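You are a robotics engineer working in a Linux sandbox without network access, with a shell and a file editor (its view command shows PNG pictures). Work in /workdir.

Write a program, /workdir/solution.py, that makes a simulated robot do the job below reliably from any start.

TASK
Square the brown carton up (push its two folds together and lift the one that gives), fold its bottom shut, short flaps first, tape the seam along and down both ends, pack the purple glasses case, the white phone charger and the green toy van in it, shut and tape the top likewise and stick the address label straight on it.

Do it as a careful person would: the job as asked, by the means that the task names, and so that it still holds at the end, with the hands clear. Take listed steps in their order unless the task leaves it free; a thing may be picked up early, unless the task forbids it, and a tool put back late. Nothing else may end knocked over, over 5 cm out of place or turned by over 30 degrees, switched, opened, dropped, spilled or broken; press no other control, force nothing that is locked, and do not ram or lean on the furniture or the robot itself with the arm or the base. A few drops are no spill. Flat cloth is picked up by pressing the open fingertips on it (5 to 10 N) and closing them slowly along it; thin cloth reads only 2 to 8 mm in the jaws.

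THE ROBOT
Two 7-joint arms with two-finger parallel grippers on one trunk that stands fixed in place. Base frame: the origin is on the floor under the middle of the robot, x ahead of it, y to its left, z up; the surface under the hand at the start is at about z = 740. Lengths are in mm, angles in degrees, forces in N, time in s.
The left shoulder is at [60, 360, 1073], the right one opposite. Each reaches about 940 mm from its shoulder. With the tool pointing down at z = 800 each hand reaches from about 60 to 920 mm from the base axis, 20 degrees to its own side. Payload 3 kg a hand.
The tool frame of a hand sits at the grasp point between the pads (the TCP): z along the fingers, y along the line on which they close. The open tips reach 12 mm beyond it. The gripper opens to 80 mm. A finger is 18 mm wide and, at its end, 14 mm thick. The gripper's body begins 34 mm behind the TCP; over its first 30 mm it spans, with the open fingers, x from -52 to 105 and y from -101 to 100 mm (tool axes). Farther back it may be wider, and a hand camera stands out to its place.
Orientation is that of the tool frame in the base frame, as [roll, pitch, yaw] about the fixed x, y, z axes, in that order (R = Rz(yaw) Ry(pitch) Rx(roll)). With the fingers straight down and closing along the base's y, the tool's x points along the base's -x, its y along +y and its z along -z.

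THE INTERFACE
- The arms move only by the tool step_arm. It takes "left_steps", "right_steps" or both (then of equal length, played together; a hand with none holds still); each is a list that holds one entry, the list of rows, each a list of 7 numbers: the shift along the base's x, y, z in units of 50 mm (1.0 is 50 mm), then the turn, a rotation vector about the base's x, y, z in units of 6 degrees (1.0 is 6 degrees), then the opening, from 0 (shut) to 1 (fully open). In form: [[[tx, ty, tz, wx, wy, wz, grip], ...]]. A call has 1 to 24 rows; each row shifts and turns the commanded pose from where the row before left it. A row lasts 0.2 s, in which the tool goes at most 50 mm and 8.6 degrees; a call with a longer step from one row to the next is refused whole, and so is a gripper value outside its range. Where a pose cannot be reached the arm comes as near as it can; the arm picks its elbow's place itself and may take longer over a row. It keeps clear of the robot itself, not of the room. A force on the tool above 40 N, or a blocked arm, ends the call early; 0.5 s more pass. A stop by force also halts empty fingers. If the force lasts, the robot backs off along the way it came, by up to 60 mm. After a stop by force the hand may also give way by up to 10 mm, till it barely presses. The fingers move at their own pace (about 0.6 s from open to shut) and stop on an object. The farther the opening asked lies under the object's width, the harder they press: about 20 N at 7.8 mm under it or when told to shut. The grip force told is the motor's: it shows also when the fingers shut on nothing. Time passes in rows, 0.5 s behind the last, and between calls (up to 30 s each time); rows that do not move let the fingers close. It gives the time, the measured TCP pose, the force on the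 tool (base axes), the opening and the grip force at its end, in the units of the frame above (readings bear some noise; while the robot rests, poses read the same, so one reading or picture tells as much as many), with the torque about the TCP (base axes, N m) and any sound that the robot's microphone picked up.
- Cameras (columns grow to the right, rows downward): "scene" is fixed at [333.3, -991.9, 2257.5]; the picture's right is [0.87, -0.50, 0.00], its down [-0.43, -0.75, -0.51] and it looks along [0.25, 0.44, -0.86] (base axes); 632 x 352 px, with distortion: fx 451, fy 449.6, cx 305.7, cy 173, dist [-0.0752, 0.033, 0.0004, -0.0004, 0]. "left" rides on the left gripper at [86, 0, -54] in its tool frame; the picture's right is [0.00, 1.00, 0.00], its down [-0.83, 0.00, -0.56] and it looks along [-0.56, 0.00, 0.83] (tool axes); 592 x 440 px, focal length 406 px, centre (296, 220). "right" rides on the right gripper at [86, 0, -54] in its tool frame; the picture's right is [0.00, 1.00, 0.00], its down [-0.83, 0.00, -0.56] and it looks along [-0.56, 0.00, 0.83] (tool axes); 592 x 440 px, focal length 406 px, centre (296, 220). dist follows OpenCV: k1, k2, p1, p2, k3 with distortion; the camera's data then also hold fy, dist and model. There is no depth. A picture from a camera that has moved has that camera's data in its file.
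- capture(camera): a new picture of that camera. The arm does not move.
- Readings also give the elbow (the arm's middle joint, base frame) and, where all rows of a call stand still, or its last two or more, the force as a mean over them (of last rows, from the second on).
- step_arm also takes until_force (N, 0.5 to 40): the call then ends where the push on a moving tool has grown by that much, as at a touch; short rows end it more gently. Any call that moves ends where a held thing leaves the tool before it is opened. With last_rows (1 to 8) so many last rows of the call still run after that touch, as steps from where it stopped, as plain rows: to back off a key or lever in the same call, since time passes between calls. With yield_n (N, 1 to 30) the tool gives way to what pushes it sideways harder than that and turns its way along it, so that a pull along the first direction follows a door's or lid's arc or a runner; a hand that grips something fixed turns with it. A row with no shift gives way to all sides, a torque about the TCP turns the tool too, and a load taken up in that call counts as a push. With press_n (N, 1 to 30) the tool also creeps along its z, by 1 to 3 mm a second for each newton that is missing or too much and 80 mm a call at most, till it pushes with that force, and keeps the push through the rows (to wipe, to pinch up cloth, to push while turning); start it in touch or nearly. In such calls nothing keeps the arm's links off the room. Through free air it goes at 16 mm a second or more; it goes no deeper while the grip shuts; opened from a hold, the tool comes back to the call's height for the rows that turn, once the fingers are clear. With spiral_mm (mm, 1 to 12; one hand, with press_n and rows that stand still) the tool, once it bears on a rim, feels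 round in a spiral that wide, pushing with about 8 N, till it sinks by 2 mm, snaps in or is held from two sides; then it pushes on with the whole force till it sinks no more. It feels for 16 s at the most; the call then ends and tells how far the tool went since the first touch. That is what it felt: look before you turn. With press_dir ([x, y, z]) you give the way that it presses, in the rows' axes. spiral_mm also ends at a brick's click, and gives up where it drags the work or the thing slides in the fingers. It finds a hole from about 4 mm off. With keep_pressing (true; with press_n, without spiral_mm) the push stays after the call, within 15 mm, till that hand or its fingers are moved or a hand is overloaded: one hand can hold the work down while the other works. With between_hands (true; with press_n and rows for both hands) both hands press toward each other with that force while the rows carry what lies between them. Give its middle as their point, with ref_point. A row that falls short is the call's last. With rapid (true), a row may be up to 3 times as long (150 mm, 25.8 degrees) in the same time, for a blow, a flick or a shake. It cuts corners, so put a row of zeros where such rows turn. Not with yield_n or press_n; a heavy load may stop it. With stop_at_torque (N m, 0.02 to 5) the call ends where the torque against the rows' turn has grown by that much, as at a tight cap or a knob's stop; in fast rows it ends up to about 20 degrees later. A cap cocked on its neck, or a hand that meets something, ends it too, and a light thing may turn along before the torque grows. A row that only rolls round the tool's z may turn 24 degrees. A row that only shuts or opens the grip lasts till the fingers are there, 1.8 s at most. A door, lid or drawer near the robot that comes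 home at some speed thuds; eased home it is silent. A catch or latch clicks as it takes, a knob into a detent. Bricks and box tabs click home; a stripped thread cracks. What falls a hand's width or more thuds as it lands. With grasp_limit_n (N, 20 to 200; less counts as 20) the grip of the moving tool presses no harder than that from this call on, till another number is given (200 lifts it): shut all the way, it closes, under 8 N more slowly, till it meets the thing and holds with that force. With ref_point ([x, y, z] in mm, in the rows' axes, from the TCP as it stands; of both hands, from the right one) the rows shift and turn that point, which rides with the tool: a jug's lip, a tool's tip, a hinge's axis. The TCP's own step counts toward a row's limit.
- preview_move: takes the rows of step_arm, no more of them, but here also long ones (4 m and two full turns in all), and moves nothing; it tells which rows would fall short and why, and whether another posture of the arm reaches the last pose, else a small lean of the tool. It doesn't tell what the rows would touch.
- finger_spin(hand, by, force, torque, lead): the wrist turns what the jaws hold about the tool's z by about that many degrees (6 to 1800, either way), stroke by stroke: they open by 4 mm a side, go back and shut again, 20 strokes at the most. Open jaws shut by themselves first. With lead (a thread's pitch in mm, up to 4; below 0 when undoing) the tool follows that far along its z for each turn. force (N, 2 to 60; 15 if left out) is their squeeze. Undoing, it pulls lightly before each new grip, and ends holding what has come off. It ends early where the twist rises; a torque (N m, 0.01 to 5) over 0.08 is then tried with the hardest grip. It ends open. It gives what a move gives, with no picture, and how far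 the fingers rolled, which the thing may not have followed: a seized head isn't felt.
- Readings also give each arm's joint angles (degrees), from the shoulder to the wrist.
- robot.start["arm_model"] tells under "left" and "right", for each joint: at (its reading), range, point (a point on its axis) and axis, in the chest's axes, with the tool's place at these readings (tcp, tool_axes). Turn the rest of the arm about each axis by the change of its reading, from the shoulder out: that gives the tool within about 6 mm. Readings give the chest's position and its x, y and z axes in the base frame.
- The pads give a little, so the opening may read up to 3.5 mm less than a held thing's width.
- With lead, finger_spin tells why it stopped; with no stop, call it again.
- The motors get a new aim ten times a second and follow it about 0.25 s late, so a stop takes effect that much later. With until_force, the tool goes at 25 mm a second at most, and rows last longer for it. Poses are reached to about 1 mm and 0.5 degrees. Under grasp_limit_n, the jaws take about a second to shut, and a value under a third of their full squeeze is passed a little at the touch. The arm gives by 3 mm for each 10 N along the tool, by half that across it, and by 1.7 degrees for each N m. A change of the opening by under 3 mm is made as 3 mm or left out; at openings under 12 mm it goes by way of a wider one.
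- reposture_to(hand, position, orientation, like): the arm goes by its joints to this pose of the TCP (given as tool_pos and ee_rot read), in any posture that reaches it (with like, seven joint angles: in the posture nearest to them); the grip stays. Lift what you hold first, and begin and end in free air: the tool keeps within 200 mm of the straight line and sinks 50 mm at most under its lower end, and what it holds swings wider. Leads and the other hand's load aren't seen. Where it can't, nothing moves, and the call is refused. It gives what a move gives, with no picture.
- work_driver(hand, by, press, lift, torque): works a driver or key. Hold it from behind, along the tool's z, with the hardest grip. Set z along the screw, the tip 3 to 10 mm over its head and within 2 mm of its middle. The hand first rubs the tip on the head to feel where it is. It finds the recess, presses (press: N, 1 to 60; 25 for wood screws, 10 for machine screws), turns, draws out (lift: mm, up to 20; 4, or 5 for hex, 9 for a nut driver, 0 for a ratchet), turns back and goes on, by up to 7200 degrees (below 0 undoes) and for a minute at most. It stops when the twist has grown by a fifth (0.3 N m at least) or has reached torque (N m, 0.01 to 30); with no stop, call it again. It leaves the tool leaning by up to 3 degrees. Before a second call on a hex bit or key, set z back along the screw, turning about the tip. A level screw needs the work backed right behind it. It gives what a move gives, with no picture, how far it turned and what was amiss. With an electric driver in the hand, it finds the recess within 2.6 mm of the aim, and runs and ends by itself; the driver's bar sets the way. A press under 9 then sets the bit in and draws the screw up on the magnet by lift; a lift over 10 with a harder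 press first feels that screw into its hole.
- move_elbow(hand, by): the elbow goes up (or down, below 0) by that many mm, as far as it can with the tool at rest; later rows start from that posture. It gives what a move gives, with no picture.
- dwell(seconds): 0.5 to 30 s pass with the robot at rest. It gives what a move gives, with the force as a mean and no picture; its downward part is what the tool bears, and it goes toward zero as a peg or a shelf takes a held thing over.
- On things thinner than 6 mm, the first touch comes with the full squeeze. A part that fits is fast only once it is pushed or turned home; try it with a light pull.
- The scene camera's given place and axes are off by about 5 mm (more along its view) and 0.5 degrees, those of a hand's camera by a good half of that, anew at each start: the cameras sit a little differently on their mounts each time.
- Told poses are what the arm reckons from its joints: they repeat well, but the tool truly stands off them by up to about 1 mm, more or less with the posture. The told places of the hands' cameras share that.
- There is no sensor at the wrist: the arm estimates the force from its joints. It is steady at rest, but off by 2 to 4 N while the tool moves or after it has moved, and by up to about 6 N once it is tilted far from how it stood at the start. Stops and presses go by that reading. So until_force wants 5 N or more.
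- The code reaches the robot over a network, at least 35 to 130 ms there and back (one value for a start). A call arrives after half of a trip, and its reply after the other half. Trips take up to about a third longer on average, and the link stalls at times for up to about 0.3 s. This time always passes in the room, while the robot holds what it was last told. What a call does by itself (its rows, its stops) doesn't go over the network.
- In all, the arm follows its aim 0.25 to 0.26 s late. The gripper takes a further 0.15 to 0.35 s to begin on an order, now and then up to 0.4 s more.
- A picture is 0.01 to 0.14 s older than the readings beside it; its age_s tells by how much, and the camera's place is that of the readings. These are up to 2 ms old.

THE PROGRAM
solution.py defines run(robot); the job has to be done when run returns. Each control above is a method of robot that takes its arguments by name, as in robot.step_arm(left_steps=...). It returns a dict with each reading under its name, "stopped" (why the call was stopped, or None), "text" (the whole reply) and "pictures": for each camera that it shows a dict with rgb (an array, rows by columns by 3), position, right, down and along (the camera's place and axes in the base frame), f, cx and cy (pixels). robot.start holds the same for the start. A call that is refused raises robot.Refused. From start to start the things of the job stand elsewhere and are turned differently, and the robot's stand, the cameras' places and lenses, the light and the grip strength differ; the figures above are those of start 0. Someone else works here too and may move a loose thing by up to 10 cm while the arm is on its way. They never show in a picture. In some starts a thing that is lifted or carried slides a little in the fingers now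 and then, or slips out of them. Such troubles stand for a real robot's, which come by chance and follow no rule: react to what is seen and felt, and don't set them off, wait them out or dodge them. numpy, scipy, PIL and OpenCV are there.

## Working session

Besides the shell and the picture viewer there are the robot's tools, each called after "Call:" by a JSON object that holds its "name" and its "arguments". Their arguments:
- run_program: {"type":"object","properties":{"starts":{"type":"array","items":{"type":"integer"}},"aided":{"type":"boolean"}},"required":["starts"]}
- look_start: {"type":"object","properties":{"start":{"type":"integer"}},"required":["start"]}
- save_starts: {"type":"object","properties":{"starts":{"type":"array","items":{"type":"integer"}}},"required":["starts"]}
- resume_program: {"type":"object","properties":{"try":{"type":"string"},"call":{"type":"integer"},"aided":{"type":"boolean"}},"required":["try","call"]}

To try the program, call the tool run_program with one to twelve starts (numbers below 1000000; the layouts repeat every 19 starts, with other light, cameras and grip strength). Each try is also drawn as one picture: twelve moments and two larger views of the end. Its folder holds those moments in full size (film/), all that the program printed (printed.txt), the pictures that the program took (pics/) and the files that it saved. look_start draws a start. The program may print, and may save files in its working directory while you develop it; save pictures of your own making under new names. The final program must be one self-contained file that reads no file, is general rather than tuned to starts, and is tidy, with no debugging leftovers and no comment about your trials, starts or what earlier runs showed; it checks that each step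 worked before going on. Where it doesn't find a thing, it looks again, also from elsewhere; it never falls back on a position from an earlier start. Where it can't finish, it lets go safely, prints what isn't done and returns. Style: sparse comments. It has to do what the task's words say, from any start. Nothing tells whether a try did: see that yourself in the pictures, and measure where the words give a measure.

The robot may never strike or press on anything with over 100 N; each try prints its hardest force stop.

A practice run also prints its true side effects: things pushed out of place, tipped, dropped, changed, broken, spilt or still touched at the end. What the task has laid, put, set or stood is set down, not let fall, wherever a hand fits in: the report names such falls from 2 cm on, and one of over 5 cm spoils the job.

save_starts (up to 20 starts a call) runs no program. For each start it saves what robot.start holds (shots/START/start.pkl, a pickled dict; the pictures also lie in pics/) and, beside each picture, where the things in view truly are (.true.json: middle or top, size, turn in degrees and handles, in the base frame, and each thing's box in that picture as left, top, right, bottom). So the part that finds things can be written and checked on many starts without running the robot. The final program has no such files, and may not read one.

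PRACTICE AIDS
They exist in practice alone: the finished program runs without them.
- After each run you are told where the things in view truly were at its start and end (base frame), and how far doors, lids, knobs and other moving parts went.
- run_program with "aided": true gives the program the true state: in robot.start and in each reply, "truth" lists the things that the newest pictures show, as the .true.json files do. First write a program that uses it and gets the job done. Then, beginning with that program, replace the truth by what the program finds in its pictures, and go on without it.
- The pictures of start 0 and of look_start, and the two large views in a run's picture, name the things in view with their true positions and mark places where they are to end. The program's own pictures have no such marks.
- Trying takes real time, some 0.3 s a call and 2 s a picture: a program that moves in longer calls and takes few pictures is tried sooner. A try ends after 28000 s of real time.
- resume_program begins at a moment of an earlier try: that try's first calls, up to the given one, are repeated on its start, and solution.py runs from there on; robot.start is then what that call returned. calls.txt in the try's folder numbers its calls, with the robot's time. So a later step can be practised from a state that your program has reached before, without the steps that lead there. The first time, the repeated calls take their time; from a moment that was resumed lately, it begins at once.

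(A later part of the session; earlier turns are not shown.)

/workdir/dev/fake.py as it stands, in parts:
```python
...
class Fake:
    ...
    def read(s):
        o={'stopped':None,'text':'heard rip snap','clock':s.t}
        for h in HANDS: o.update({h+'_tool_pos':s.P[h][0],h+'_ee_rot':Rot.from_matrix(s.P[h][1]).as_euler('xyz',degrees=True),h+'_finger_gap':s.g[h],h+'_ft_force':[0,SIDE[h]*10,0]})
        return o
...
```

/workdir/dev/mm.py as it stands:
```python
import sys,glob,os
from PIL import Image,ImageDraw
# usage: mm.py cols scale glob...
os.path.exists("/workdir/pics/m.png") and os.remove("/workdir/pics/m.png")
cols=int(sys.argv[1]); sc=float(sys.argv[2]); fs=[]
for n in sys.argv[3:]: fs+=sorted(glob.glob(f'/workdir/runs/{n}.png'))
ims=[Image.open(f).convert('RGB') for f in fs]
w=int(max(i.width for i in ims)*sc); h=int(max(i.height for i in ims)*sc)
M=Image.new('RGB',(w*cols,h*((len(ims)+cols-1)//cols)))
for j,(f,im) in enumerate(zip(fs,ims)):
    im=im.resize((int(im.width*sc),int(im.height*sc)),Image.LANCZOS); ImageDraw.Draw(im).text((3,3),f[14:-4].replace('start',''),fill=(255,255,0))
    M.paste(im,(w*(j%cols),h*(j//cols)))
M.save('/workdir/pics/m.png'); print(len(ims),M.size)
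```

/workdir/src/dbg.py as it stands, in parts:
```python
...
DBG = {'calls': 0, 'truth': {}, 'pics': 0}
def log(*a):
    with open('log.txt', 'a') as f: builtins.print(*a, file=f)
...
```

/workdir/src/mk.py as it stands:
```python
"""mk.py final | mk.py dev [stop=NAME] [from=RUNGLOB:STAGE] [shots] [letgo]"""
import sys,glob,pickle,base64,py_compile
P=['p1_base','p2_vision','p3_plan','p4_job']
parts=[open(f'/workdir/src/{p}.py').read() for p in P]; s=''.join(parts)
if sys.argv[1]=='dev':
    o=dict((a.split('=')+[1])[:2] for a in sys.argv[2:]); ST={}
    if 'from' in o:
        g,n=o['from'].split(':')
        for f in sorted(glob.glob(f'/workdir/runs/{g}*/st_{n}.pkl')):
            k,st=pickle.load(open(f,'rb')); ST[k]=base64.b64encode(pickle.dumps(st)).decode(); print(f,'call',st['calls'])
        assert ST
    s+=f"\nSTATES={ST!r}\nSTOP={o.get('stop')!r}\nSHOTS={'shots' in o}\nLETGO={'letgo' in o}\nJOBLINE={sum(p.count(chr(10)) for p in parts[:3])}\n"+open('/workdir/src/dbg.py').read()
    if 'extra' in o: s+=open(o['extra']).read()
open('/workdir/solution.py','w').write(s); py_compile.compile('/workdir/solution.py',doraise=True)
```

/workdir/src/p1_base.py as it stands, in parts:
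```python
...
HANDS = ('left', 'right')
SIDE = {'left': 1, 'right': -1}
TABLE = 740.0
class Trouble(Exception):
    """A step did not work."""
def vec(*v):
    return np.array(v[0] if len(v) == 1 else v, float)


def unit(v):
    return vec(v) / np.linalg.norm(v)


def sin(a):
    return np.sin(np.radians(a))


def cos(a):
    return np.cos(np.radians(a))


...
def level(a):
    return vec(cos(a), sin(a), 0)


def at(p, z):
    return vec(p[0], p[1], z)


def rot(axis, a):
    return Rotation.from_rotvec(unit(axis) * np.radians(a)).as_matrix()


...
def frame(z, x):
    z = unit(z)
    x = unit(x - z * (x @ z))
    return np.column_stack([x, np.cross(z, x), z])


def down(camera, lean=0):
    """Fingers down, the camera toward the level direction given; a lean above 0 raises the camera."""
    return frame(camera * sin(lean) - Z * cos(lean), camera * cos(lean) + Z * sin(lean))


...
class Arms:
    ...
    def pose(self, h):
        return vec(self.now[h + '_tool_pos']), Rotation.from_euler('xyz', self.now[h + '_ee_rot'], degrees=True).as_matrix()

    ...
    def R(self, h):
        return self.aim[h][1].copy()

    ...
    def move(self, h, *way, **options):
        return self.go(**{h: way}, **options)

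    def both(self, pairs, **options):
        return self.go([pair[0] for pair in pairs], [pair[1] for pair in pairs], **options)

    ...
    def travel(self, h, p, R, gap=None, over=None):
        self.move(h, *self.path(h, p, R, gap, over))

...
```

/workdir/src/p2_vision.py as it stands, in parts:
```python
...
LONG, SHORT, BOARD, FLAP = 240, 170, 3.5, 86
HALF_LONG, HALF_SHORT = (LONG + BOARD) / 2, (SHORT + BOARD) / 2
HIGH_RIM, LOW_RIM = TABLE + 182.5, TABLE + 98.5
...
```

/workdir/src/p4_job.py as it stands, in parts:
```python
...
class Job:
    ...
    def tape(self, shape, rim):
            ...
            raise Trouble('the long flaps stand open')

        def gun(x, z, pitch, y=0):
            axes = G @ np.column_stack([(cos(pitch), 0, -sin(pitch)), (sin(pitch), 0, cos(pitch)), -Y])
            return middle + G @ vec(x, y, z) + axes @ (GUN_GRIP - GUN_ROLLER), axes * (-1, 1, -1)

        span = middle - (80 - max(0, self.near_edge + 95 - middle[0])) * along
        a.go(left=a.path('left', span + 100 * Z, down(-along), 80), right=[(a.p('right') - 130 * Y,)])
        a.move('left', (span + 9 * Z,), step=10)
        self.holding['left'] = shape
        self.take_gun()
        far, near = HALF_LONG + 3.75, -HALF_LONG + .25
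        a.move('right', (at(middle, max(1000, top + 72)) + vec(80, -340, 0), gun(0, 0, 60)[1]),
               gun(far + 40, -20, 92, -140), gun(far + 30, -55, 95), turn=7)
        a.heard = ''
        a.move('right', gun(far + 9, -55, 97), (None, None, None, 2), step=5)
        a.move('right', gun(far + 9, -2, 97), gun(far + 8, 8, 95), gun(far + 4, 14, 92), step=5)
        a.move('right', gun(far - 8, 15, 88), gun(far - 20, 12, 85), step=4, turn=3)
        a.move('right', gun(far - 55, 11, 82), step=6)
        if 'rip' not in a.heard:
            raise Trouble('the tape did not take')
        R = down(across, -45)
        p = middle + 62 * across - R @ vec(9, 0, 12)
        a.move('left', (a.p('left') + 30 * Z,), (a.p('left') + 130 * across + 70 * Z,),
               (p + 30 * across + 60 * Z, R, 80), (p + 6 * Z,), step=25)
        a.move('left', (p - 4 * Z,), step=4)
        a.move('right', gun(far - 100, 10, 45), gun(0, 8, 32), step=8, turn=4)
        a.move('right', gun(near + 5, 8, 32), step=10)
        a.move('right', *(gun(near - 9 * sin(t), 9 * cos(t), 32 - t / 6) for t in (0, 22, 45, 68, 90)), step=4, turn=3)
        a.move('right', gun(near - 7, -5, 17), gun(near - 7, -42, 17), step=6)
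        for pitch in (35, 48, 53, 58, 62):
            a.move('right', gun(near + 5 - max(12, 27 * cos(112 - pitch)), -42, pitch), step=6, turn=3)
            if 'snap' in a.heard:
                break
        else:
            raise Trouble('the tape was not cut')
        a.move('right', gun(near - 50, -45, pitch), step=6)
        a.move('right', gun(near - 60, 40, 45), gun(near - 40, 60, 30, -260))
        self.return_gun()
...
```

View /workdir/pics/m.png

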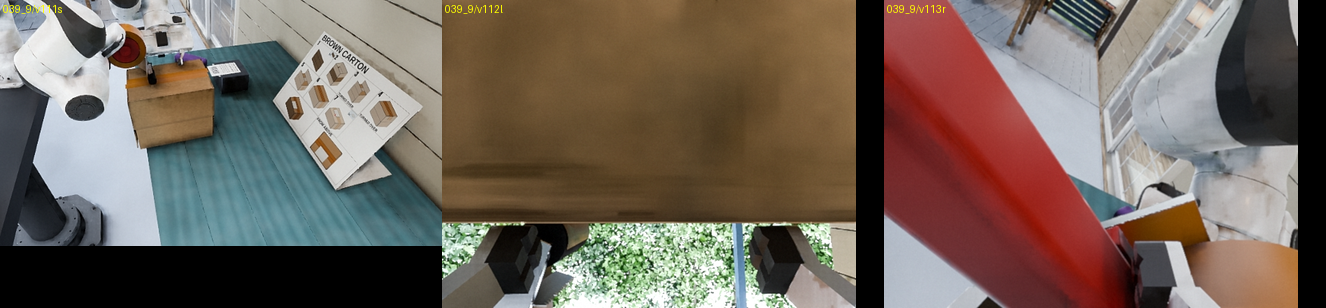

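```bash
cd /workdir; python3 - <<'E'
s=open('src/p4_job.py').read()
s=s.replace("far, near = HALF_LONG + 3.75, -HALF_LONG + .25","far, near = LONG / 2 + BOARD, -LONG / 2 - BOARD")
s=s.replace("a.move('left', (span + 9 * Z,), step=10)","a.move('left', (span + 7 * Z,), step=10)")
s=s.replace("a.move('left', (p - 4 * Z,), step=4)","a.move('left', (p - 5.5 * Z,), step=4)")
s=s.replace("gun(far + 9, -55, 97), (None","gun(far + 8, -55, 97), (None").replace("gun(far + 9, -2, 97), gun(far + 8, 8, 95)","gun(far + 8, -2, 97), gun(far + 8, 8, 95)")
s=s.replace("""        a.move('right', *(gun(near - 9 * sin(t), 9 * cos(t), 32 - t / 6) for t in (0, 22, 45, 68, 90)), step=4, turn=3)
        a.move('right', gun(near - 7, -5, 17), gun(near - 7, -42, 17), step=6)
""","""        a.move('right', gun(near - 3, 9, 29), gun(near - 10, 8, 25), gun(near - 15, 4, 21), gun(near - 16, -3, 17),
               gun(near - 14, -7, 17), step=4, turn=3)
        a.move('right', gun(near - 7, -9, 17), gun(near - 7, -42, 17), step=6)
""")
open('src/p4_job.py','w').write(s)
E
cat > dev/x_tails.py <<'E'

def peek(job, target, d, dist=230, h='right'):
    d = unit(d); cam = vec(target) - dist * d; right = unit(np.cross(d, Z)); dn = np.cross(d, right)
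    for s in (1, -1):
        C = np.column_stack([s * right, s * dn, d]); R = C @ np.column_stack([(0, 1, 0), unit((-.83, 0, -.56)), unit((-.56, 0, .83))]).T
        if R[2, 2] < -.5 and s == 1 or s == -1: break
    p = cam - R @ vec(86, 0, -54); job.arms.travel(h, p, R, 80, 1100); job.robot.capture(camera=h)
_tb = Job.tape_bottom
def tape_bottom(self):
    _tb(self); c = at(self.pose['carton'], HIGH_RIM)
    peek(self, c + vec(-123, 0, -20), (.6, .25, -.75), 260)
    self.arms.travel('right', c + vec(0, -250, 230), down(-Y, 5), 80, 1150)
Job.tape_bottom = tape_bottom
_st = Job.spread_top
def spread_top(self):
    c = at(self.pose['carton'], TABLE)
    peek(self, c + vec(-123, 0, 30), (.6, .15, -.75), 330)
    self.arms.travel('right', c + vec(-30, -250, 400), down(-Y, 5), 80, 1100)
    _st(self)
Job.spread_top = spread_top
E
python3 src/mk.py dev shots from=039:fold_bottom_long_flaps extra=dev/x_tails.py
```

```text
/workdir/runs/039_start16/st_fold_bottom_long_flaps.pkl call 94
/workdir/runs/039_start17/st_fold_bottom_long_flaps.pkl call 93
/workdir/runs/039_start9/st_fold_bottom_long_flaps.pkl call 81
```

Call:
{"name": "resume_program", "arguments": {"try": "039_start9", "call": 81, "aided": true}}

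```text
start 9: the program ran to its end; ended at 289 s after 48 calls; force stops 1, the hardest at 40 N; side effects: none; picture: runs/040_start9/film.png
truly, at the start (base frame, mm): brown carton middle [735.0, -185.0, 742.0], turned -90.0 degrees; purple glasses case middle [675.0, 5.0, 758.0], turned 2.0 degrees; brown carton inside top [690.0, -185.0, 828.0], turned -90.0 degrees; white phone charger middle [598.0, 195.0, 754.0], turned 123.0 degrees; green toy van middle [699.0, 145.0, 759.0], turned -99.0 degrees; address label middle [875.0, 55.0, 815.0], turned -90.0 degrees; brown carton back bottom flap middle [641.0, -355.0, 752.0], turned to 0.0 degrees (shut 90.0, open 0.0); brown carton right bottom flap middle [645.0, -390.0, 745.0], turned to -0.0 degrees (shut 90.0, open 0.0); brown carton back wall middle [735.0, -355.0, 752.0], turned to 178.0 degrees (shut 90.0, open 0.0); brown carton right wall middle [735.0, -391.0, 745.0], turned to 2.0 degrees (shut 90.0, open 0.0); brown carton front bottom flap middle [641.0, -185.0, 742.0], turned to 0.0 degrees (shut 90.0, open 0.0); brown carton left bottom flap middle [645.0, -150.0, 749.0], turned to 0.0 degrees (shut 90.0, open 0.0); brown carton back top flap middle [829.0, -355.0, 752.0], turned to 0.0 degrees (shut 90.0, open 0.0); brown carton right top flap middle [825.0, -390.0, 745.0], turned to -0.0 degrees (shut 90.0, open 0.0); red tape gun middle [749.0, -596.0, 769.0], turned 10.0 degrees; brown carton left wall middle [735.0, -150.0, 749.0], turned to 2.0 degrees (shut 90.0, open 0.0)
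truly, at the end (base frame, mm): brown carton middle [206.0, -592.0, 29.0], turned 107.0 degrees; purple glasses case middle [785.0, 259.0, 758.0], turned -45.0 degrees; brown carton inside top [280.0, -571.0, 88.0], turned 107.0 degrees; white phone charger middle [598.0, 195.0, 754.0], turned 123.0 degrees; green toy van middle [699.0, 145.0, 759.0], turned -99.0 degrees; address label middle [875.0, 55.0, 815.0], turned -90.0 degrees; label feeder middle [901.0, 55.0, 777.0], turned -90.0 degrees; red tape gun middle [748.0, -598.0, 769.0], turned 10.0 degrees
truly, parts that move: brown carton back bottom flap turns from 90 (shut) to 0 (open) degrees: 0 at the start, -15.6 to 90.3 on the way, 90.2 at the end; brown carton right bottom flap turns from 90 (shut) to 0 (open) degrees: -0 at the start, -30.7 to 163.8 on the way, 90 at the end; brown carton back wall turns from 90 (shut) to 0 (open) degrees: 178 at the start, 46 to 178 on the way, 92.3 at the end; brown carton right wall turns from 90 (shut) to 0 (open) degrees: 2 at the start, 2 to 134 on the way, 87.7 at the end; brown carton front bottom flap turns from 90 (shut) to 0 (open) degrees: 0 at the start, -0.2 to 90.3 on the way, 90.2 at the end; brown carton left bottom flap turns from 90 (shut) to 0 (open) degrees: 0 at the start, -58 to 158.3 on the way, 90 at the end; brown carton back top flap turns from 90 (shut) to 0 (open) degrees: 0 at the start, -1 to 4.3 on the way, 0.4 at the end; brown carton right top flap turns from 90 (shut) to 0 (open) degrees: -0 at the start, -0 to 1.3 on the way, 1 at the end
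FAILED turn_over stopped in row 2 (left hand): the force on the tool passed its limit at 40 N (the readings are from after the stop); the commanded pose is now the measured one
```

```bash
cd /workdir; dev/lg 040 tape_bottom | tail -20;  dev/lg 040 turn_over q; ls runs/040*/v*png
```

```text
98 t218 tape:418 R 718,-130,1127 F5,-1,5 g22 |bbf90 fbf90 lbf90 lw88 rbf90 @640,-131,927 bf0 heard: rip
99 t224 tape:423 L 642,-65,947 F-3,-2,-2 g80 |bbf90 fbf90 lbf90 lw88 rbf90 @640,-130,927 bf0 
100 t225 tape:425 L 642,-65,943 F-5,0,12 g80 |bbf90 fbf90 lbf90 lw88 rbf90 @640,-131,927 bf0 
101 t230 tape:426 R 539,-131,1080 F5,0,2 g22 |bbf90 fbf90 lbf90 lw88 rbf90 @640,-131,927 bf0 heard: rip
102 t232 tape:426 R 504,-131,1061 F5,-1,1 g22 |bbf90 fbf90 lbf90 lw88 rbf90 @640,-131,927 bf0 heard: rip
103 t235 tape:427 R 386,-130,1061 F3,-1,1 g22 |bbf90 fbf90 lbf90 lw88 rbf90 @640,-131,927 bf0 heard: rip, rip
104 t240 tape:428 R 339,-131,1007 F3,0,-5 g22 |bbf90 fbf90 lbf90 lw88 rbf90 @640,-131,927 bf0 
105 t242 tape:430 R 343,-130,971 F0,-2,-5 g22 |bbf90 fbf90 lbf90 lw88 rbf90 @642,-130,927 bf1 heard: rip, rip
106 t245 tape:432 R 379,-130,1017 F0,0,-5 g22 |bbf90 fbf90 lbf90 lw88 rbf90 @643,-130,927 bf1 
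107 t247 tape:432 R 412,-131,1044 F0,0,-5 g22 |bbf90 fbf90 lbf90 lw88 rbf90 @643,-130,927 bf1 heard: snap
108 t249 tape:437 R 370,-131,1040 F3,-2,-6 g22 |bbf90 fbf90 lbf90 lw88 rbf90 @643,-130,927 bf1 
109 t252 tape:438 R 334,-391,1109 F4,-2,-5 g22 |bbf90 fbf90 lbf90 lw88 rbf90 @642,-130,927 bf1 
110 t256 return_gun:389 R 710,-621,898 F1,0,-3 g22 |bbf90 fbf90 lbf90 lw88 rbf90 @642,-130,927 bf1 
111 t257 lower:98 R 710,-622,780 F0,-1,-2 g22 |bbf90 fbf90 lbf90 lw88 rbf90 @642,-130,927 bf1 
112 t259 lower:99 R 711,-622,770 F1,1,-2 g22 |bbf90 fbf90 lbf90 lw88 rbf90 @642,-130,927 bf1 TOUCH
113 t262 release:130 R 709,-623,899 F0,0,0 g50 |bbf90 fbf90 lbf90 lw88 rbf90 @642,-130,927 bf1 
114 t264 tape:440 L 644,-15,992 F-2,-2,-3 g80 |bbf90 fbf90 lbf90 lw88 rbf90 @642,-130,927 bf1 
115 t268 peek:729 R 444,-158,1056 F1,-1,2 g80 |bbf90 fbf90 lbf90 lw88 rbf90 @642,-130,927 bf1 
117 t271 tape_bottom:734 R 640,-378,1153 F1,1,2 g80 |bbf90 fbf90 lbf90 lw88 rbf90 @642,-130,927 bf1 
== done tape_bottom call 118 site [ 640. -130.    0.] edge 535
# 040_start9
== turn_over
119 t274 look_from:42 L 610,20,1166 F-2,-1,1 g80 q9,20,30,80,-14,86,-51 R 609,-278,1166 F0,-1,2 g80 q-19,-1,30,105,-5,76,-78 |bbf90 fbf90 lbf90 lw88 rbf90 @642,-130,927 bf1 
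   see carton 0.94 [ 642.4 -129.5    0.6   86.1   91.6] true |bbf90 fbf90 lbf90 lw88 rbf90 @642,-130,927 bf1 0.1s
122 t277 turn_over:470 L 641,-12,857 F-3,-3,-2 g80 q-14,49,46,106,50,25,-119 R 643,-247,858 F3,0,0 g80 q-30,36,31,114,50,51,-132 |bbf90 fbf90 lbf90 lw88 rbf90 @642,-130,927 bf1 
123 t278 turn_over:472 L 644,-26,857 F-2,8,-2 g80 q-12,50,46,104,49,25,-118 R 643,-233,858 F3,-9,0 g80 q-29,36,32,114,50,50,-132 |bbf90 fbf90 lbf90 lw88 rbf90 @642,-130,927 bf1 
124 t284 turn_over:480 L 643,-30,944 F-2,5,0 g80 q-23,54,52,104,77,49,-49 R 641,-230,944 F5,-11,0 g80 q-35,39,30,110,70,81,-47 |bbf90 fbf90 lbf90 lw88 rbf90 @612,-130,927 bf1 
125 t288 turn_over:480 L 642,-28,949 F-1,5,-4 g80 q-11,38,42,106,67,39,55 R 638,-232,950 F4,-7,1 g80 q-24,26,23,115,63,68,46 |bbf90 fbf90 lbf90 lw88 rbf90 @558,-130,970 bf0 
126 t289 turn_over:482 L 642,-28,939 F-2,-2,-3 g80 q-11,40,42,105,67,39,54 R 639,-232,939 F4,0,0 g80 q-24,28,23,114,63,67,45 |  stopped in row 2 (left hand): the force on the tool passed its limit at 40 N (the 
FAILED stopped in row 2 (left hand): the force on the tool passed its limit at 40 N (the readings are from after the stop); the commanded pose is now the measured one

runs/040_start9/v083l.png
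runs/040_start9/v084r.png
runs/040_start9/v088r.png
runs/040_start9/v116r.png
runs/040_start9/v118s.png
runs/040_start9/v120l.png
runs/040_start9/v121r.png
runs/040_start9/v127s.png
runs/040_start9/v128l.png
runs/040_start9/v129r.png
```

View /workdir/runs/040_start9/film.png

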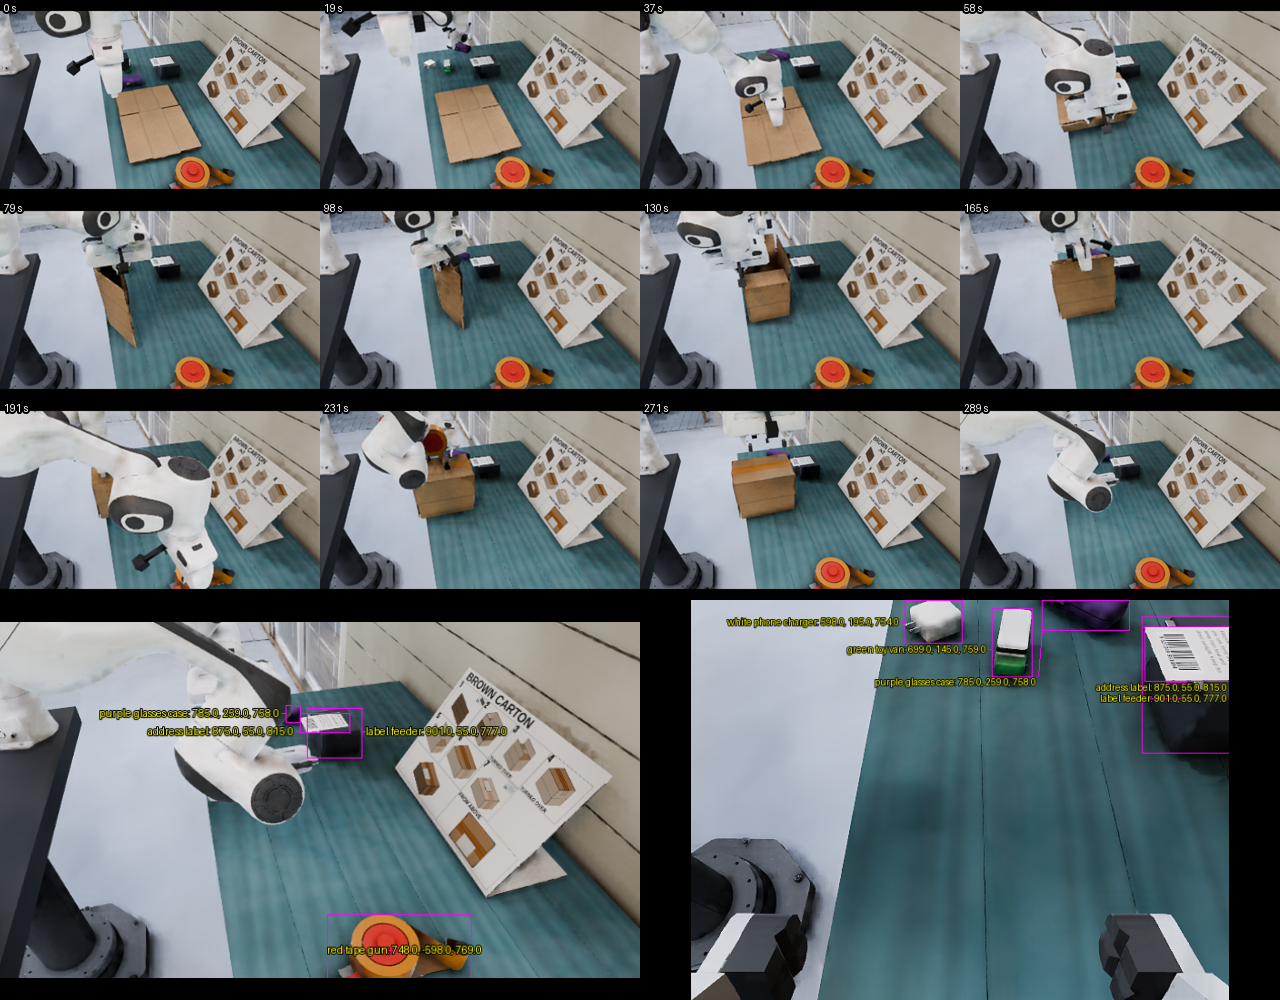

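```bash
cd /workdir; python3 dev/mm.py 3 .7 '040_start9/v116r' '040_start9/v120l' '040_start9/v118s'; sed -n '1,3p;36,40p' runs/040_start9/calls.txt; wc -l runs/040_start9/calls.txt
```

```text
3 (1326, 308)
1 2.0 s step_arm
2 2.1 s capture
3 2.3 s capture
36 65.1 s capture
37 71.0 s step_arm
38 72.6 s step_arm
39 75.0 s step_arm
40 79.3 s step_arm
129 runs/040_start9/calls.txt
```

View /workdir/pics/m.png

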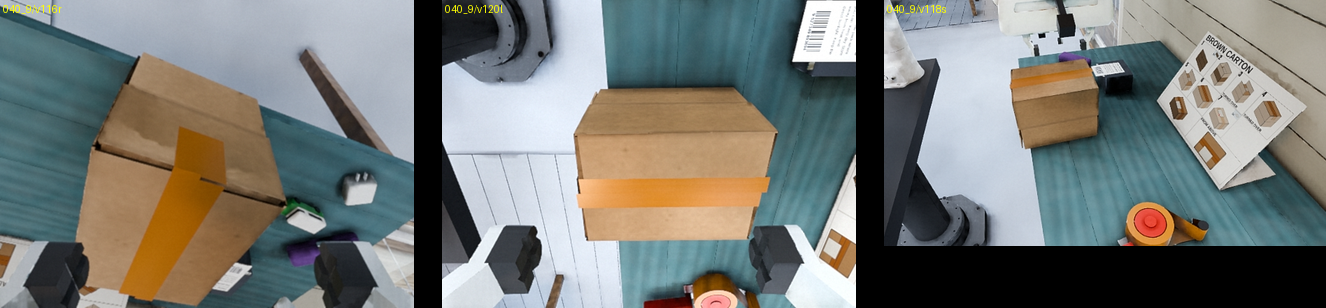

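```bash
cd /workdir; cat > dev/x_hug.py <<'E'

def turn_over(self):
    a = self.arms
    middle, G = vec(642.4, -129.7, 0), rot(Z, .6)
    a.travel('left', vec(600, 60, 1100), down(Y), 80)
    a.travel('right', vec(780, -200, 1010), down(level(-25)), 80, 1100); self.robot.capture(camera='right')
    def hug(centre, roll, lean, squeeze=5, gap=80):
        camera, corner, poses = G @ rot(Y, roll) @ -Z, -9 if lean > 0 else 9, []
        for s in (1, -1):
            out = s * G @ Y
            R = frame(camera * sin(lean) - out * cos(lean), camera)
            contact = centre + (HALF_SHORT + BOARD / 2 - squeeze) * out + corner * camera
            poses.append((contact - R @ vec(corner, 0, 12), R, gap))
        return poses
    def z():
        T = DBG['truth']; return [T[k]['pivot'] for k in T if 'bottom flap' in k][:1]
    start = at(middle, TABLE + 110)
    a.travel('right', vec(700, -300, 1100), down(-Y), 80, 1100)
    a.both([[(p + 230 * Z, down(SIDE[h] * Y, -25)) for h, (p, _, _) in zip(HANDS, hug(start, 0, 35, -70))], hug(start + 60 * Z, 0, 35, -45), hug(start, 0, 35, -15)])
    for h, roll, lean, sq in ((110, 0, 35, 5), (110, 0, 35, 12), (135, 0, 20, 8), (150, 0, 0, 8), (140, 90, 0, 8)):
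        log('VARIANT', h, roll, lean, sq)
        c = at(middle, TABLE + h)
        a.both([hug(c, roll, lean, -15)])
        a.both([hug(c, roll, lean, sq)], step=5)
        a.both([hug(c + 20 * Z, roll, lean, sq)], step=4)
        a.both([hug(c + 20 * Z, roll, lean, sq)] * 8, step=4)
        a.both([hug(c + 12 * Z, roll, lean, sq), hug(c + 12 * Z, roll, lean, -15)], step=4)
    raise Trouble('end')
Job.turn_over = turn_over
E
python3 src/mk.py dev from=040:tape_bottom extra=dev/x_hug.py
```

```text
/workdir/runs/040_start9/st_tape_bottom.pkl call 118
```

Call:
{"name": "resume_program", "arguments": {"try": "040_start9", "call": 118, "aided": true}}

```text
start 9: the program ran to its end; ended at 328 s after 33 calls; force stops 0; side effects: none; picture: runs/041_start9/film.png
truly, at the start (base frame, mm): brown carton middle [735.0, -185.0, 742.0], turned -90.0 degrees; purple glasses case middle [675.0, 5.0, 758.0], turned 2.0 degrees; brown carton inside top [690.0, -185.0, 828.0], turned -90.0 degrees; white phone charger middle [598.0, 195.0, 754.0], turned 123.0 degrees; green toy van middle [699.0, 145.0, 759.0], turned -99.0 degrees; address label middle [875.0, 55.0, 815.0], turned -90.0 degrees; brown carton back bottom flap middle [641.0, -355.0, 752.0], turned to 0.0 degrees (shut 90.0, open 0.0); brown carton right bottom flap middle [645.0, -390.0, 745.0], turned to -0.0 degrees (shut 90.0, open 0.0); brown carton back wall middle [735.0, -355.0, 752.0], turned to 178.0 degrees (shut 90.0, open 0.0); brown carton right wall middle [735.0, -391.0, 745.0], turned to 2.0 degrees (shut 90.0, open 0.0); brown carton front bottom flap middle [641.0, -185.0, 742.0], turned to 0.0 degrees (shut 90.0, open 0.0); brown carton left bottom flap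 middle [645.0, -150.0, 749.0], turned to 0.0 degrees (shut 90.0, open 0.0); brown carton back top flap middle [829.0, -355.0, 752.0], turned to 0.0 degrees (shut 90.0, open 0.0); brown carton right top flap middle [825.0, -390.0, 745.0], turned to -0.0 degrees (shut 90.0, open 0.0); red tape gun middle [749.0, -596.0, 769.0], turned 10.0 degrees; brown carton left wall middle [735.0, -150.0, 749.0], turned to 2.0 degrees (shut 90.0, open 0.0)
truly, at the end (base frame, mm): brown carton middle [636.0, -216.0, 876.0], turned -1.0 degrees; purple glasses case middle [785.0, 259.0, 758.0], turned -45.0 degrees; brown carton inside top [637.0, -129.0, 921.0], turned -1.0 degrees; address label middle [875.0, 55.0, 815.0], turned -90.0 degrees; brown carton back wall middle [645.0, -42.0, 876.0], turned to 92.3 degrees (shut 90.0, open 0.0); brown carton back bottom flap middle [644.0, -85.0, 927.0], turned to 90.2 degrees (shut 90.0, open 0.0); brown carton front bottom flap middle [637.0, -173.0, 927.0], turned to 90.2 degrees (shut 90.0, open 0.0); brown carton back top flap middle [645.0, -43.0, 783.0], turned to 0.8 degrees (shut 90.0, open 0.0); brown carton front top flap middle [636.0, -215.0, 783.0], turned to 1.5 degrees (shut 90.0, open 0.0); brown carton right bottom flap middle [719.0, -129.0, 923.0], turned to 89.9 degrees (shut 90.0, open 0.0); brown carton right wall middle [762.0, -131.0, 876.0], turned to 87.7 degrees (shut 90.0, open 0.0); brown carton left top flap middle [518.0, -127.0, 787.0], turned to -1.1 degrees (shut 90.0, open 0.0); label feeder middle [901.0, 55.0, 777.0], turned -90.0 degrees; red tape gun middle [748.0, -598.0, 769.0], turned 10.0 degrees
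truly, parts that move: brown carton back bottom flap turns from 90 (shut) to 0 (open) degrees: 0 at the start, 0 to 90.3 on the way, 90.2 at the end; brown carton right bottom flap turns from 90 (shut) to 0 (open) degrees: -0 at the start, -0 to 90 on the way, 89.9 at the end; brown carton back wall turns from 90 (shut) to 0 (open) degrees: 178 at the start, 92.3 to 178 on the way, 92.3 at the end; brown carton right wall turns from 90 (shut) to 0 (open) degrees: 2 at the start, 2 to 87.7 on the way, 87.7 at the end; brown carton front bottom flap turns from 90 (shut) to 0 (open) degrees: 0 at the start, 0 to 90.3 on the way, 90.2 at the end; brown carton left bottom flap turns from 90 (shut) to 0 (open) degrees: 0 at the start, 0 to 90.1 on the way, 89.9 at the end; brown carton back top flap turns from 90 (shut) to 0 (open) degrees: 0 at the start, 0 to 0.8 on the way, 0.8 at the end; brown carton right top flap turns from 90 (shut) to 0 (open) degrees: -0 at the start, -0 to 1.1 on the way, 1 at the end
FAILED turn_over end
```

```bash
cd /workdir; dev/lg 041 | sed 's/|bbf.*@/@/'; python3 dev/mm.py 1 1 '041_start9/v121r'
```

```text
# 041_start9
== turn_over
119 t273 turn_over:727 L 601,61,1099 F-2,0,-1 g80 @642,-130,927 bf1 
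120 t276 turn_over:728 R 779,-198,1010 F0,0,1 g80 @642,-130,927 bf1 
122 t279 turn_over:740 R 699,-299,1100 F1,0,1 g80 @642,-130,927 bf1 
123 t281 turn_over:741 L 641,-12,858 F-2,-2,-3 g80 R 642,-246,859 F3,1,1 g80 @642,-130,927 bf1 
VARIANT 110 0 35 5
124 t282 turn_over:745 L 641,-11,857 F-3,-2,-3 g80 R 642,-247,858 F4,1,1 g80 @642,-130,927 bf1 
125 t284 turn_over:746 L 643,-26,857 F-3,7,-3 g80 R 643,-234,858 F4,-11,-1 g80 @642,-130,927 bf1 
126 t285 turn_over:747 L 644,-26,878 F-2,8,-3 g80 R 643,-233,878 F4,-11,-2 g80 @642,-130,927 bf1 
127 t288 turn_over:748 L 644,-26,878 F-1,8,-4 g80 R 643,-233,878 F4,-9,-2 g80 @642,-130,927 bf1 
128 t290 turn_over:749 L 642,-11,870 F-1,-4,-3 g80 R 642,-247,871 F3,1,1 g80 @642,-130,927 bf1 
VARIANT 110 0 35 12
129 t290 turn_over:745 L 641,-11,858 F-1,-2,-2 g80 R 642,-247,858 F3,0,1 g80 @642,-130,927 bf1 
130 t292 turn_over:746 L 646,-26,857 F-2,19,-2 g80 R 645,-233,859 F4,-21,0 g80 @642,-130,927 bf1 
131 t294 turn_over:747 L 646,-26,877 F-1,20,-3 g80 R 645,-234,879 F4,-22,0 g80 @642,-130,927 bf1 
132 t296 turn_over:748 L 646,-26,877 F-1,20,-3 g80 R 645,-234,879 F4,-22,0 g80 @642,-130,927 bf1 
133 t299 turn_over:749 L 642,-11,870 F-2,-3,-3 g80 R 642,-247,870 F2,0,0 g80 @642,-129,927 bf1 
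VARIANT 135 0 20 8
134 t300 turn_over:745 L 642,-12,879 F-1,-3,-3 g80 R 642,-246,880 F3,0,-1 g80 @642,-129,927 bf1 
135 t301 turn_over:746 L 645,-26,878 F-2,11,-3 g80 R 643,-233,880 F4,-15,0 g80 @642,-130,927 bf1 
136 t303 turn_over:747 L 644,-26,897 F-2,12,-4 g80 R 644,-233,900 F4,-15,-1 g80 @642,-130,927 bf1 
137 t305 turn_over:748 L 644,-26,897 F-2,11,-4 g80 R 644,-233,900 F4,-15,-1 g80 @642,-130,927 bf1 
138 t308 turn_over:749 L 641,-12,891 F0,-4,-4 g80 R 642,-247,891 F3,0,0 g80 @642,-129,927 bf1 
VARIANT 150 0 0 8
139 t309 turn_over:745 L 642,-14,890 F-2,-5,-2 g80 R 642,-245,890 F4,0,0 g80 @642,-129,927 bf1 
140 t311 turn_over:746 L 644,-29,890 F-3,11,1 g80 R 644,-231,890 F4,-16,3 g80 @644,-130,927 bf1 
141 t312 turn_over:747 L 644,-29,907 F-3,12,-4 g80 R 644,-231,909 F5,-17,-1 g80 @644,-130,946 bf1 
142 t315 turn_over:748 L 644,-29,907 F-3,12,-4 g80 R 644,-231,909 F5,-17,-1 g80 @644,-130,946 bf1 
143 t317 turn_over:749 L 642,-15,901 F-1,-5,-4 g80 R 643,-244,902 F2,-1,0 g80 @644,-130,927 bf1 
VARIANT 140 90 0 8
144 t320 turn_over:745 L 642,-14,880 F0,-4,-3 g80 R 642,-244,881 F5,-1,0 g80 @644,-130,927 bf1 
145 t322 turn_over:746 L 644,-29,880 F-3,13,-1 g80 R 644,-230,881 F4,-18,1 g80 @646,-130,927 bf0 
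146 t323 turn_over:747 L 644,-29,898 F-3,12,-5 g80 R 644,-230,899 F6,-16,-2 g80 @646,-130,945 bf0 
147 t325 turn_over:748 L 644,-29,898 F-3,12,-4 g80 R 644,-230,899 F5,-17,-2 g80 @646,-130,945 bf0 
148 t328 turn_over:749 L 642,-15,892 F-3,-5,-4 g80 R 642,-243,892 F5,0,0 g80 @640,-129,927 bf-1 
FAILED end

1 (592, 440)
```

View /workdir/pics/m.png

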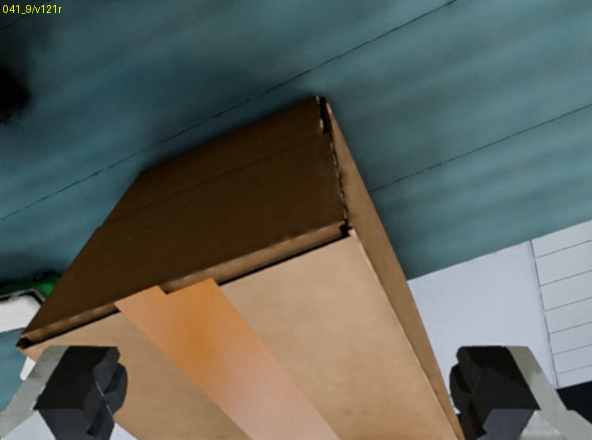

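```bash
cd /workdir; ls; wc -l src/*
```

```text
__pycache__
dev
pics
runs
shots
solution.py
src
start0
   77 src/dbg.py
   14 src/mk.py
  205 src/p1_base.py
  256 src/p2_vision.py
  149 src/p3_plan.py
  639 src/p4_job.py
 1340 total
```

```bash
cd /workdir; cat src/p1_base.py
```

```text
"""Squares a carton up, shuts and tapes its bottom, packs it, shuts and tapes its top and labels it."""
import copy
import itertools

import cv2
import numpy as np
from scipy.optimize import minimize
from scipy.spatial.transform import Rotation

X, Y, Z = np.eye(3)
HANDS = ('left', 'right')
SIDE = {'left': 1, 'right': -1}
TABLE = 740.0


class Trouble(Exception):
    """A step did not work."""


def vec(*v):
    return np.array(v[0] if len(v) == 1 else v, float)


def unit(v):
    return vec(v) / np.linalg.norm(v)


def sin(a):
    return np.sin(np.radians(a))


def cos(a):
    return np.cos(np.radians(a))


def wrap(a, period=360):
    return (a + period / 2) % period - period / 2


def heading(v):
    return np.degrees(np.arctan2(v[1], v[0]))


def level(a):
    return vec(cos(a), sin(a), 0)


def at(p, z):
    return vec(p[0], p[1], z)


def rot(axis, a):
    return Rotation.from_rotvec(unit(axis) * np.radians(a)).as_matrix()


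def angle_between(R, Q):
    return np.degrees(Rotation.from_matrix(R @ Q.T).magnitude())


def frame(z, x):
    z = unit(z)
    x = unit(x - z * (x @ z))
    return np.column_stack([x, np.cross(z, x), z])


def down(camera, lean=0):
    """Fingers down, the camera toward the level direction given; a lean above 0 raises the camera."""
    return frame(camera * sin(lean) - Z * cos(lean), camera * cos(lean) + Z * sin(lean))


DOWN = down(-X)
SHOULDER = {'left': vec(60, 360, 1073), 'right': vec(60, -360, 1073)}
MID_AZIMUTH = {'left': 115, 'right': 245}


def azimuth(hand, R):
    """The camera's heading, counted within the range that the wrist can roll through."""
    a = heading(np.cross(Z, R[:, 1])) if abs(R[2, 1]) < .5 else heading(R[:, 0])
    return MID_AZIMUTH[hand] + wrap(a - MID_AZIMUTH[hand])


def reach_left(hand, p, R):
    """How many mm the arm could stretch beyond this pose."""
    d = R.T @ (SHOULDER[hand] - p) + 207 * Z
    return 715 - np.hypot(np.hypot(d[0], d[1]) - 88, d[2])


def within_reach(hand, p, R):
    for _ in range(3):
        p = p + unit(at(SHOULDER[hand] - p, 0)) * max(0, 2 - reach_left(hand, p, R))
    return p


class Arms:
    """Moves the hands through waypoints (position, orientation, gap, least rows); None keeps a value."""

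    def __init__(self, robot):
        self.robot = robot
        self.now = robot.start
        self.grip = {h: 0 if self.now[h + '_grasp_force'] > 5 else self.gap(h) / 80 for h in HANDS}
        self.heard = ''
        self.sync()

    def sync(self):
        self.aim = {h: self.pose(h) for h in HANDS}

    def pose(self, h):
        return vec(self.now[h + '_tool_pos']), Rotation.from_euler('xyz', self.now[h + '_ee_rot'], degrees=True).as_matrix()

    def p(self, h):
        return self.aim[h][0].copy()

    def R(self, h):
        return self.aim[h][1].copy()

    def gap(self, h):
        return self.now[h + '_finger_gap']

    def force(self, h):
        return vec(self.now[h + '_ft_force'])

    def leg(self, h, p, R, n):
        """n rows from the aim to this pose, bent toward the shoulder where the arm is too short."""
        p0, R0 = self.aim[h]
        spin = Rotation.from_matrix(R @ R0.T).as_rotvec()
        places = [p0] + [within_reach(h, p0 + (p - p0) * k, Rotation.from_rotvec(spin * k).as_matrix() @ R0)
                         for k in np.arange(1, n + 1) / n]
        return np.c_[np.diff(places, axis=0) / 50, np.tile(np.degrees(spin) / 6 / n, (n, 1))]

    def plan(self, ways, step, turn):
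        rows = {h: [] for h in ways}
        grip = dict(self.grip)
        for points in itertools.zip_longest(*ways.values()):
            goals, n = {}, 1
            for h, point in zip(ways, points):
                p, R, gap, least = (*(point or ()), None, None, None, None)[:4]
                p, R = goals[h] = self.p(h) if p is None else vec(p), self.R(h) if R is None else R
                if gap is not None:
                    grip[h] = float(np.clip(gap / 80, 0, 1))
                n = max(n, least or 1, int(np.ceil(max(np.linalg.norm(p - self.p(h)) / step, angle_between(R, self.R(h)) / turn))))
            for n in range(n, 3 * n + 1):
                legs = {h: self.leg(h, *goal, n) for h, goal in goals.items()}
                if all(np.linalg.norm(leg[:, :3], axis=1).max() < .98 for leg in legs.values()):
                    break
            for h, leg in legs.items():
                rows[h] += [row + [grip[h]] for row in leg.tolist()]
                self.aim[h] = self.p(h) + 50 * leg[:, :3].sum(0), goals[h][1]
        return rows

    def go(self, left=None, right=None, step=45, turn=8, **options):
        """Returns True where it ended at the touch that until_force asked for."""
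        rows = self.plan({h: w for h, w in zip(HANDS, (left, right)) if w}, step, turn)
        for i in range(0, max(map(len, rows.values())), 24):
            part = {h: r[i:i + 24] for h, r in rows.items()}
            try:
                self.now = self.robot.step_arm(**{h + '_steps': [r] for h, r in part.items()}, **options)
            except self.robot.Refused as why:
                self.sync()
                raise Trouble(f'a move was refused: {why}')
            self.grip.update({h: r[-1][6] for h, r in part.items()})
            lines = self.now['text'].split('\n')
            self.heard += ' '.join(line for line in lines if line.startswith('heard'))
            why = self.now['stopped'] or next((line for line in lines if 'out of reach' in line), None)
            if why:
                self.sync()
                if 'until_force' in options and 'as was asked' in why:
                    return True
                raise Trouble(why)
        return False

    def move(self, h, *way, **options):
        return self.go(**{h: way}, **options)

    def both(self, pairs, **options):
        return self.go([pair[0] for pair in pairs], [pair[1] for pair in pairs], **options)

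    def path(self, h, p, R, gap=None, over=None):
        """Waypoints to a pose, rolling the wrist the way that it can go, and by way of the height over."""
        p0, R0 = self.aim[h]
        a, b = (p0, vec(p)) if over is None else (at(p0, max(p0[2], over)), at(p, max(p[2], over)))
        way = [(a,)] if a[2] > p0[2] + 1 else []
        roll = azimuth(h, R) - azimuth(h, R0)
        if abs(roll) > 120:
            way.append(((a + b) / 2, rot(Z, roll / 2) @ R0))
        way.append((b, R, gap))
        return way + ([(p,)] if b[2] > p[2] + 1 else [])

    def travel(self, h, p, R, gap=None, over=None):
        self.move(h, *self.path(h, p, R, gap, over))

    def reposture(self, h, p, R):
        """Goes to a pose in free air with the elbow up and the wrist unflipped."""
        like = [0, 15, 0, 100, 0, 75, float(SIDE[h] * (azimuth(h, R) - 180))]
        try:
            self.now = self.robot.reposture_to(hand=h, position=p.tolist(), like=like,
                                               orientation=Rotation.from_matrix(R).as_euler('xyz', degrees=True).tolist())
            self.sync()
        except self.robot.Refused:
            self.travel(h, p, R)

    def shut(self, *hands):
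        self.go(**{h: [(None, None, 0, 6)] for h in hands})

    def back_off(self, h, by, gap=None):
        self.move(h, (None, None, gap, 4 if gap else 1), (self.p(h) - by * self.R(h)[:, 2],), step=20)
```

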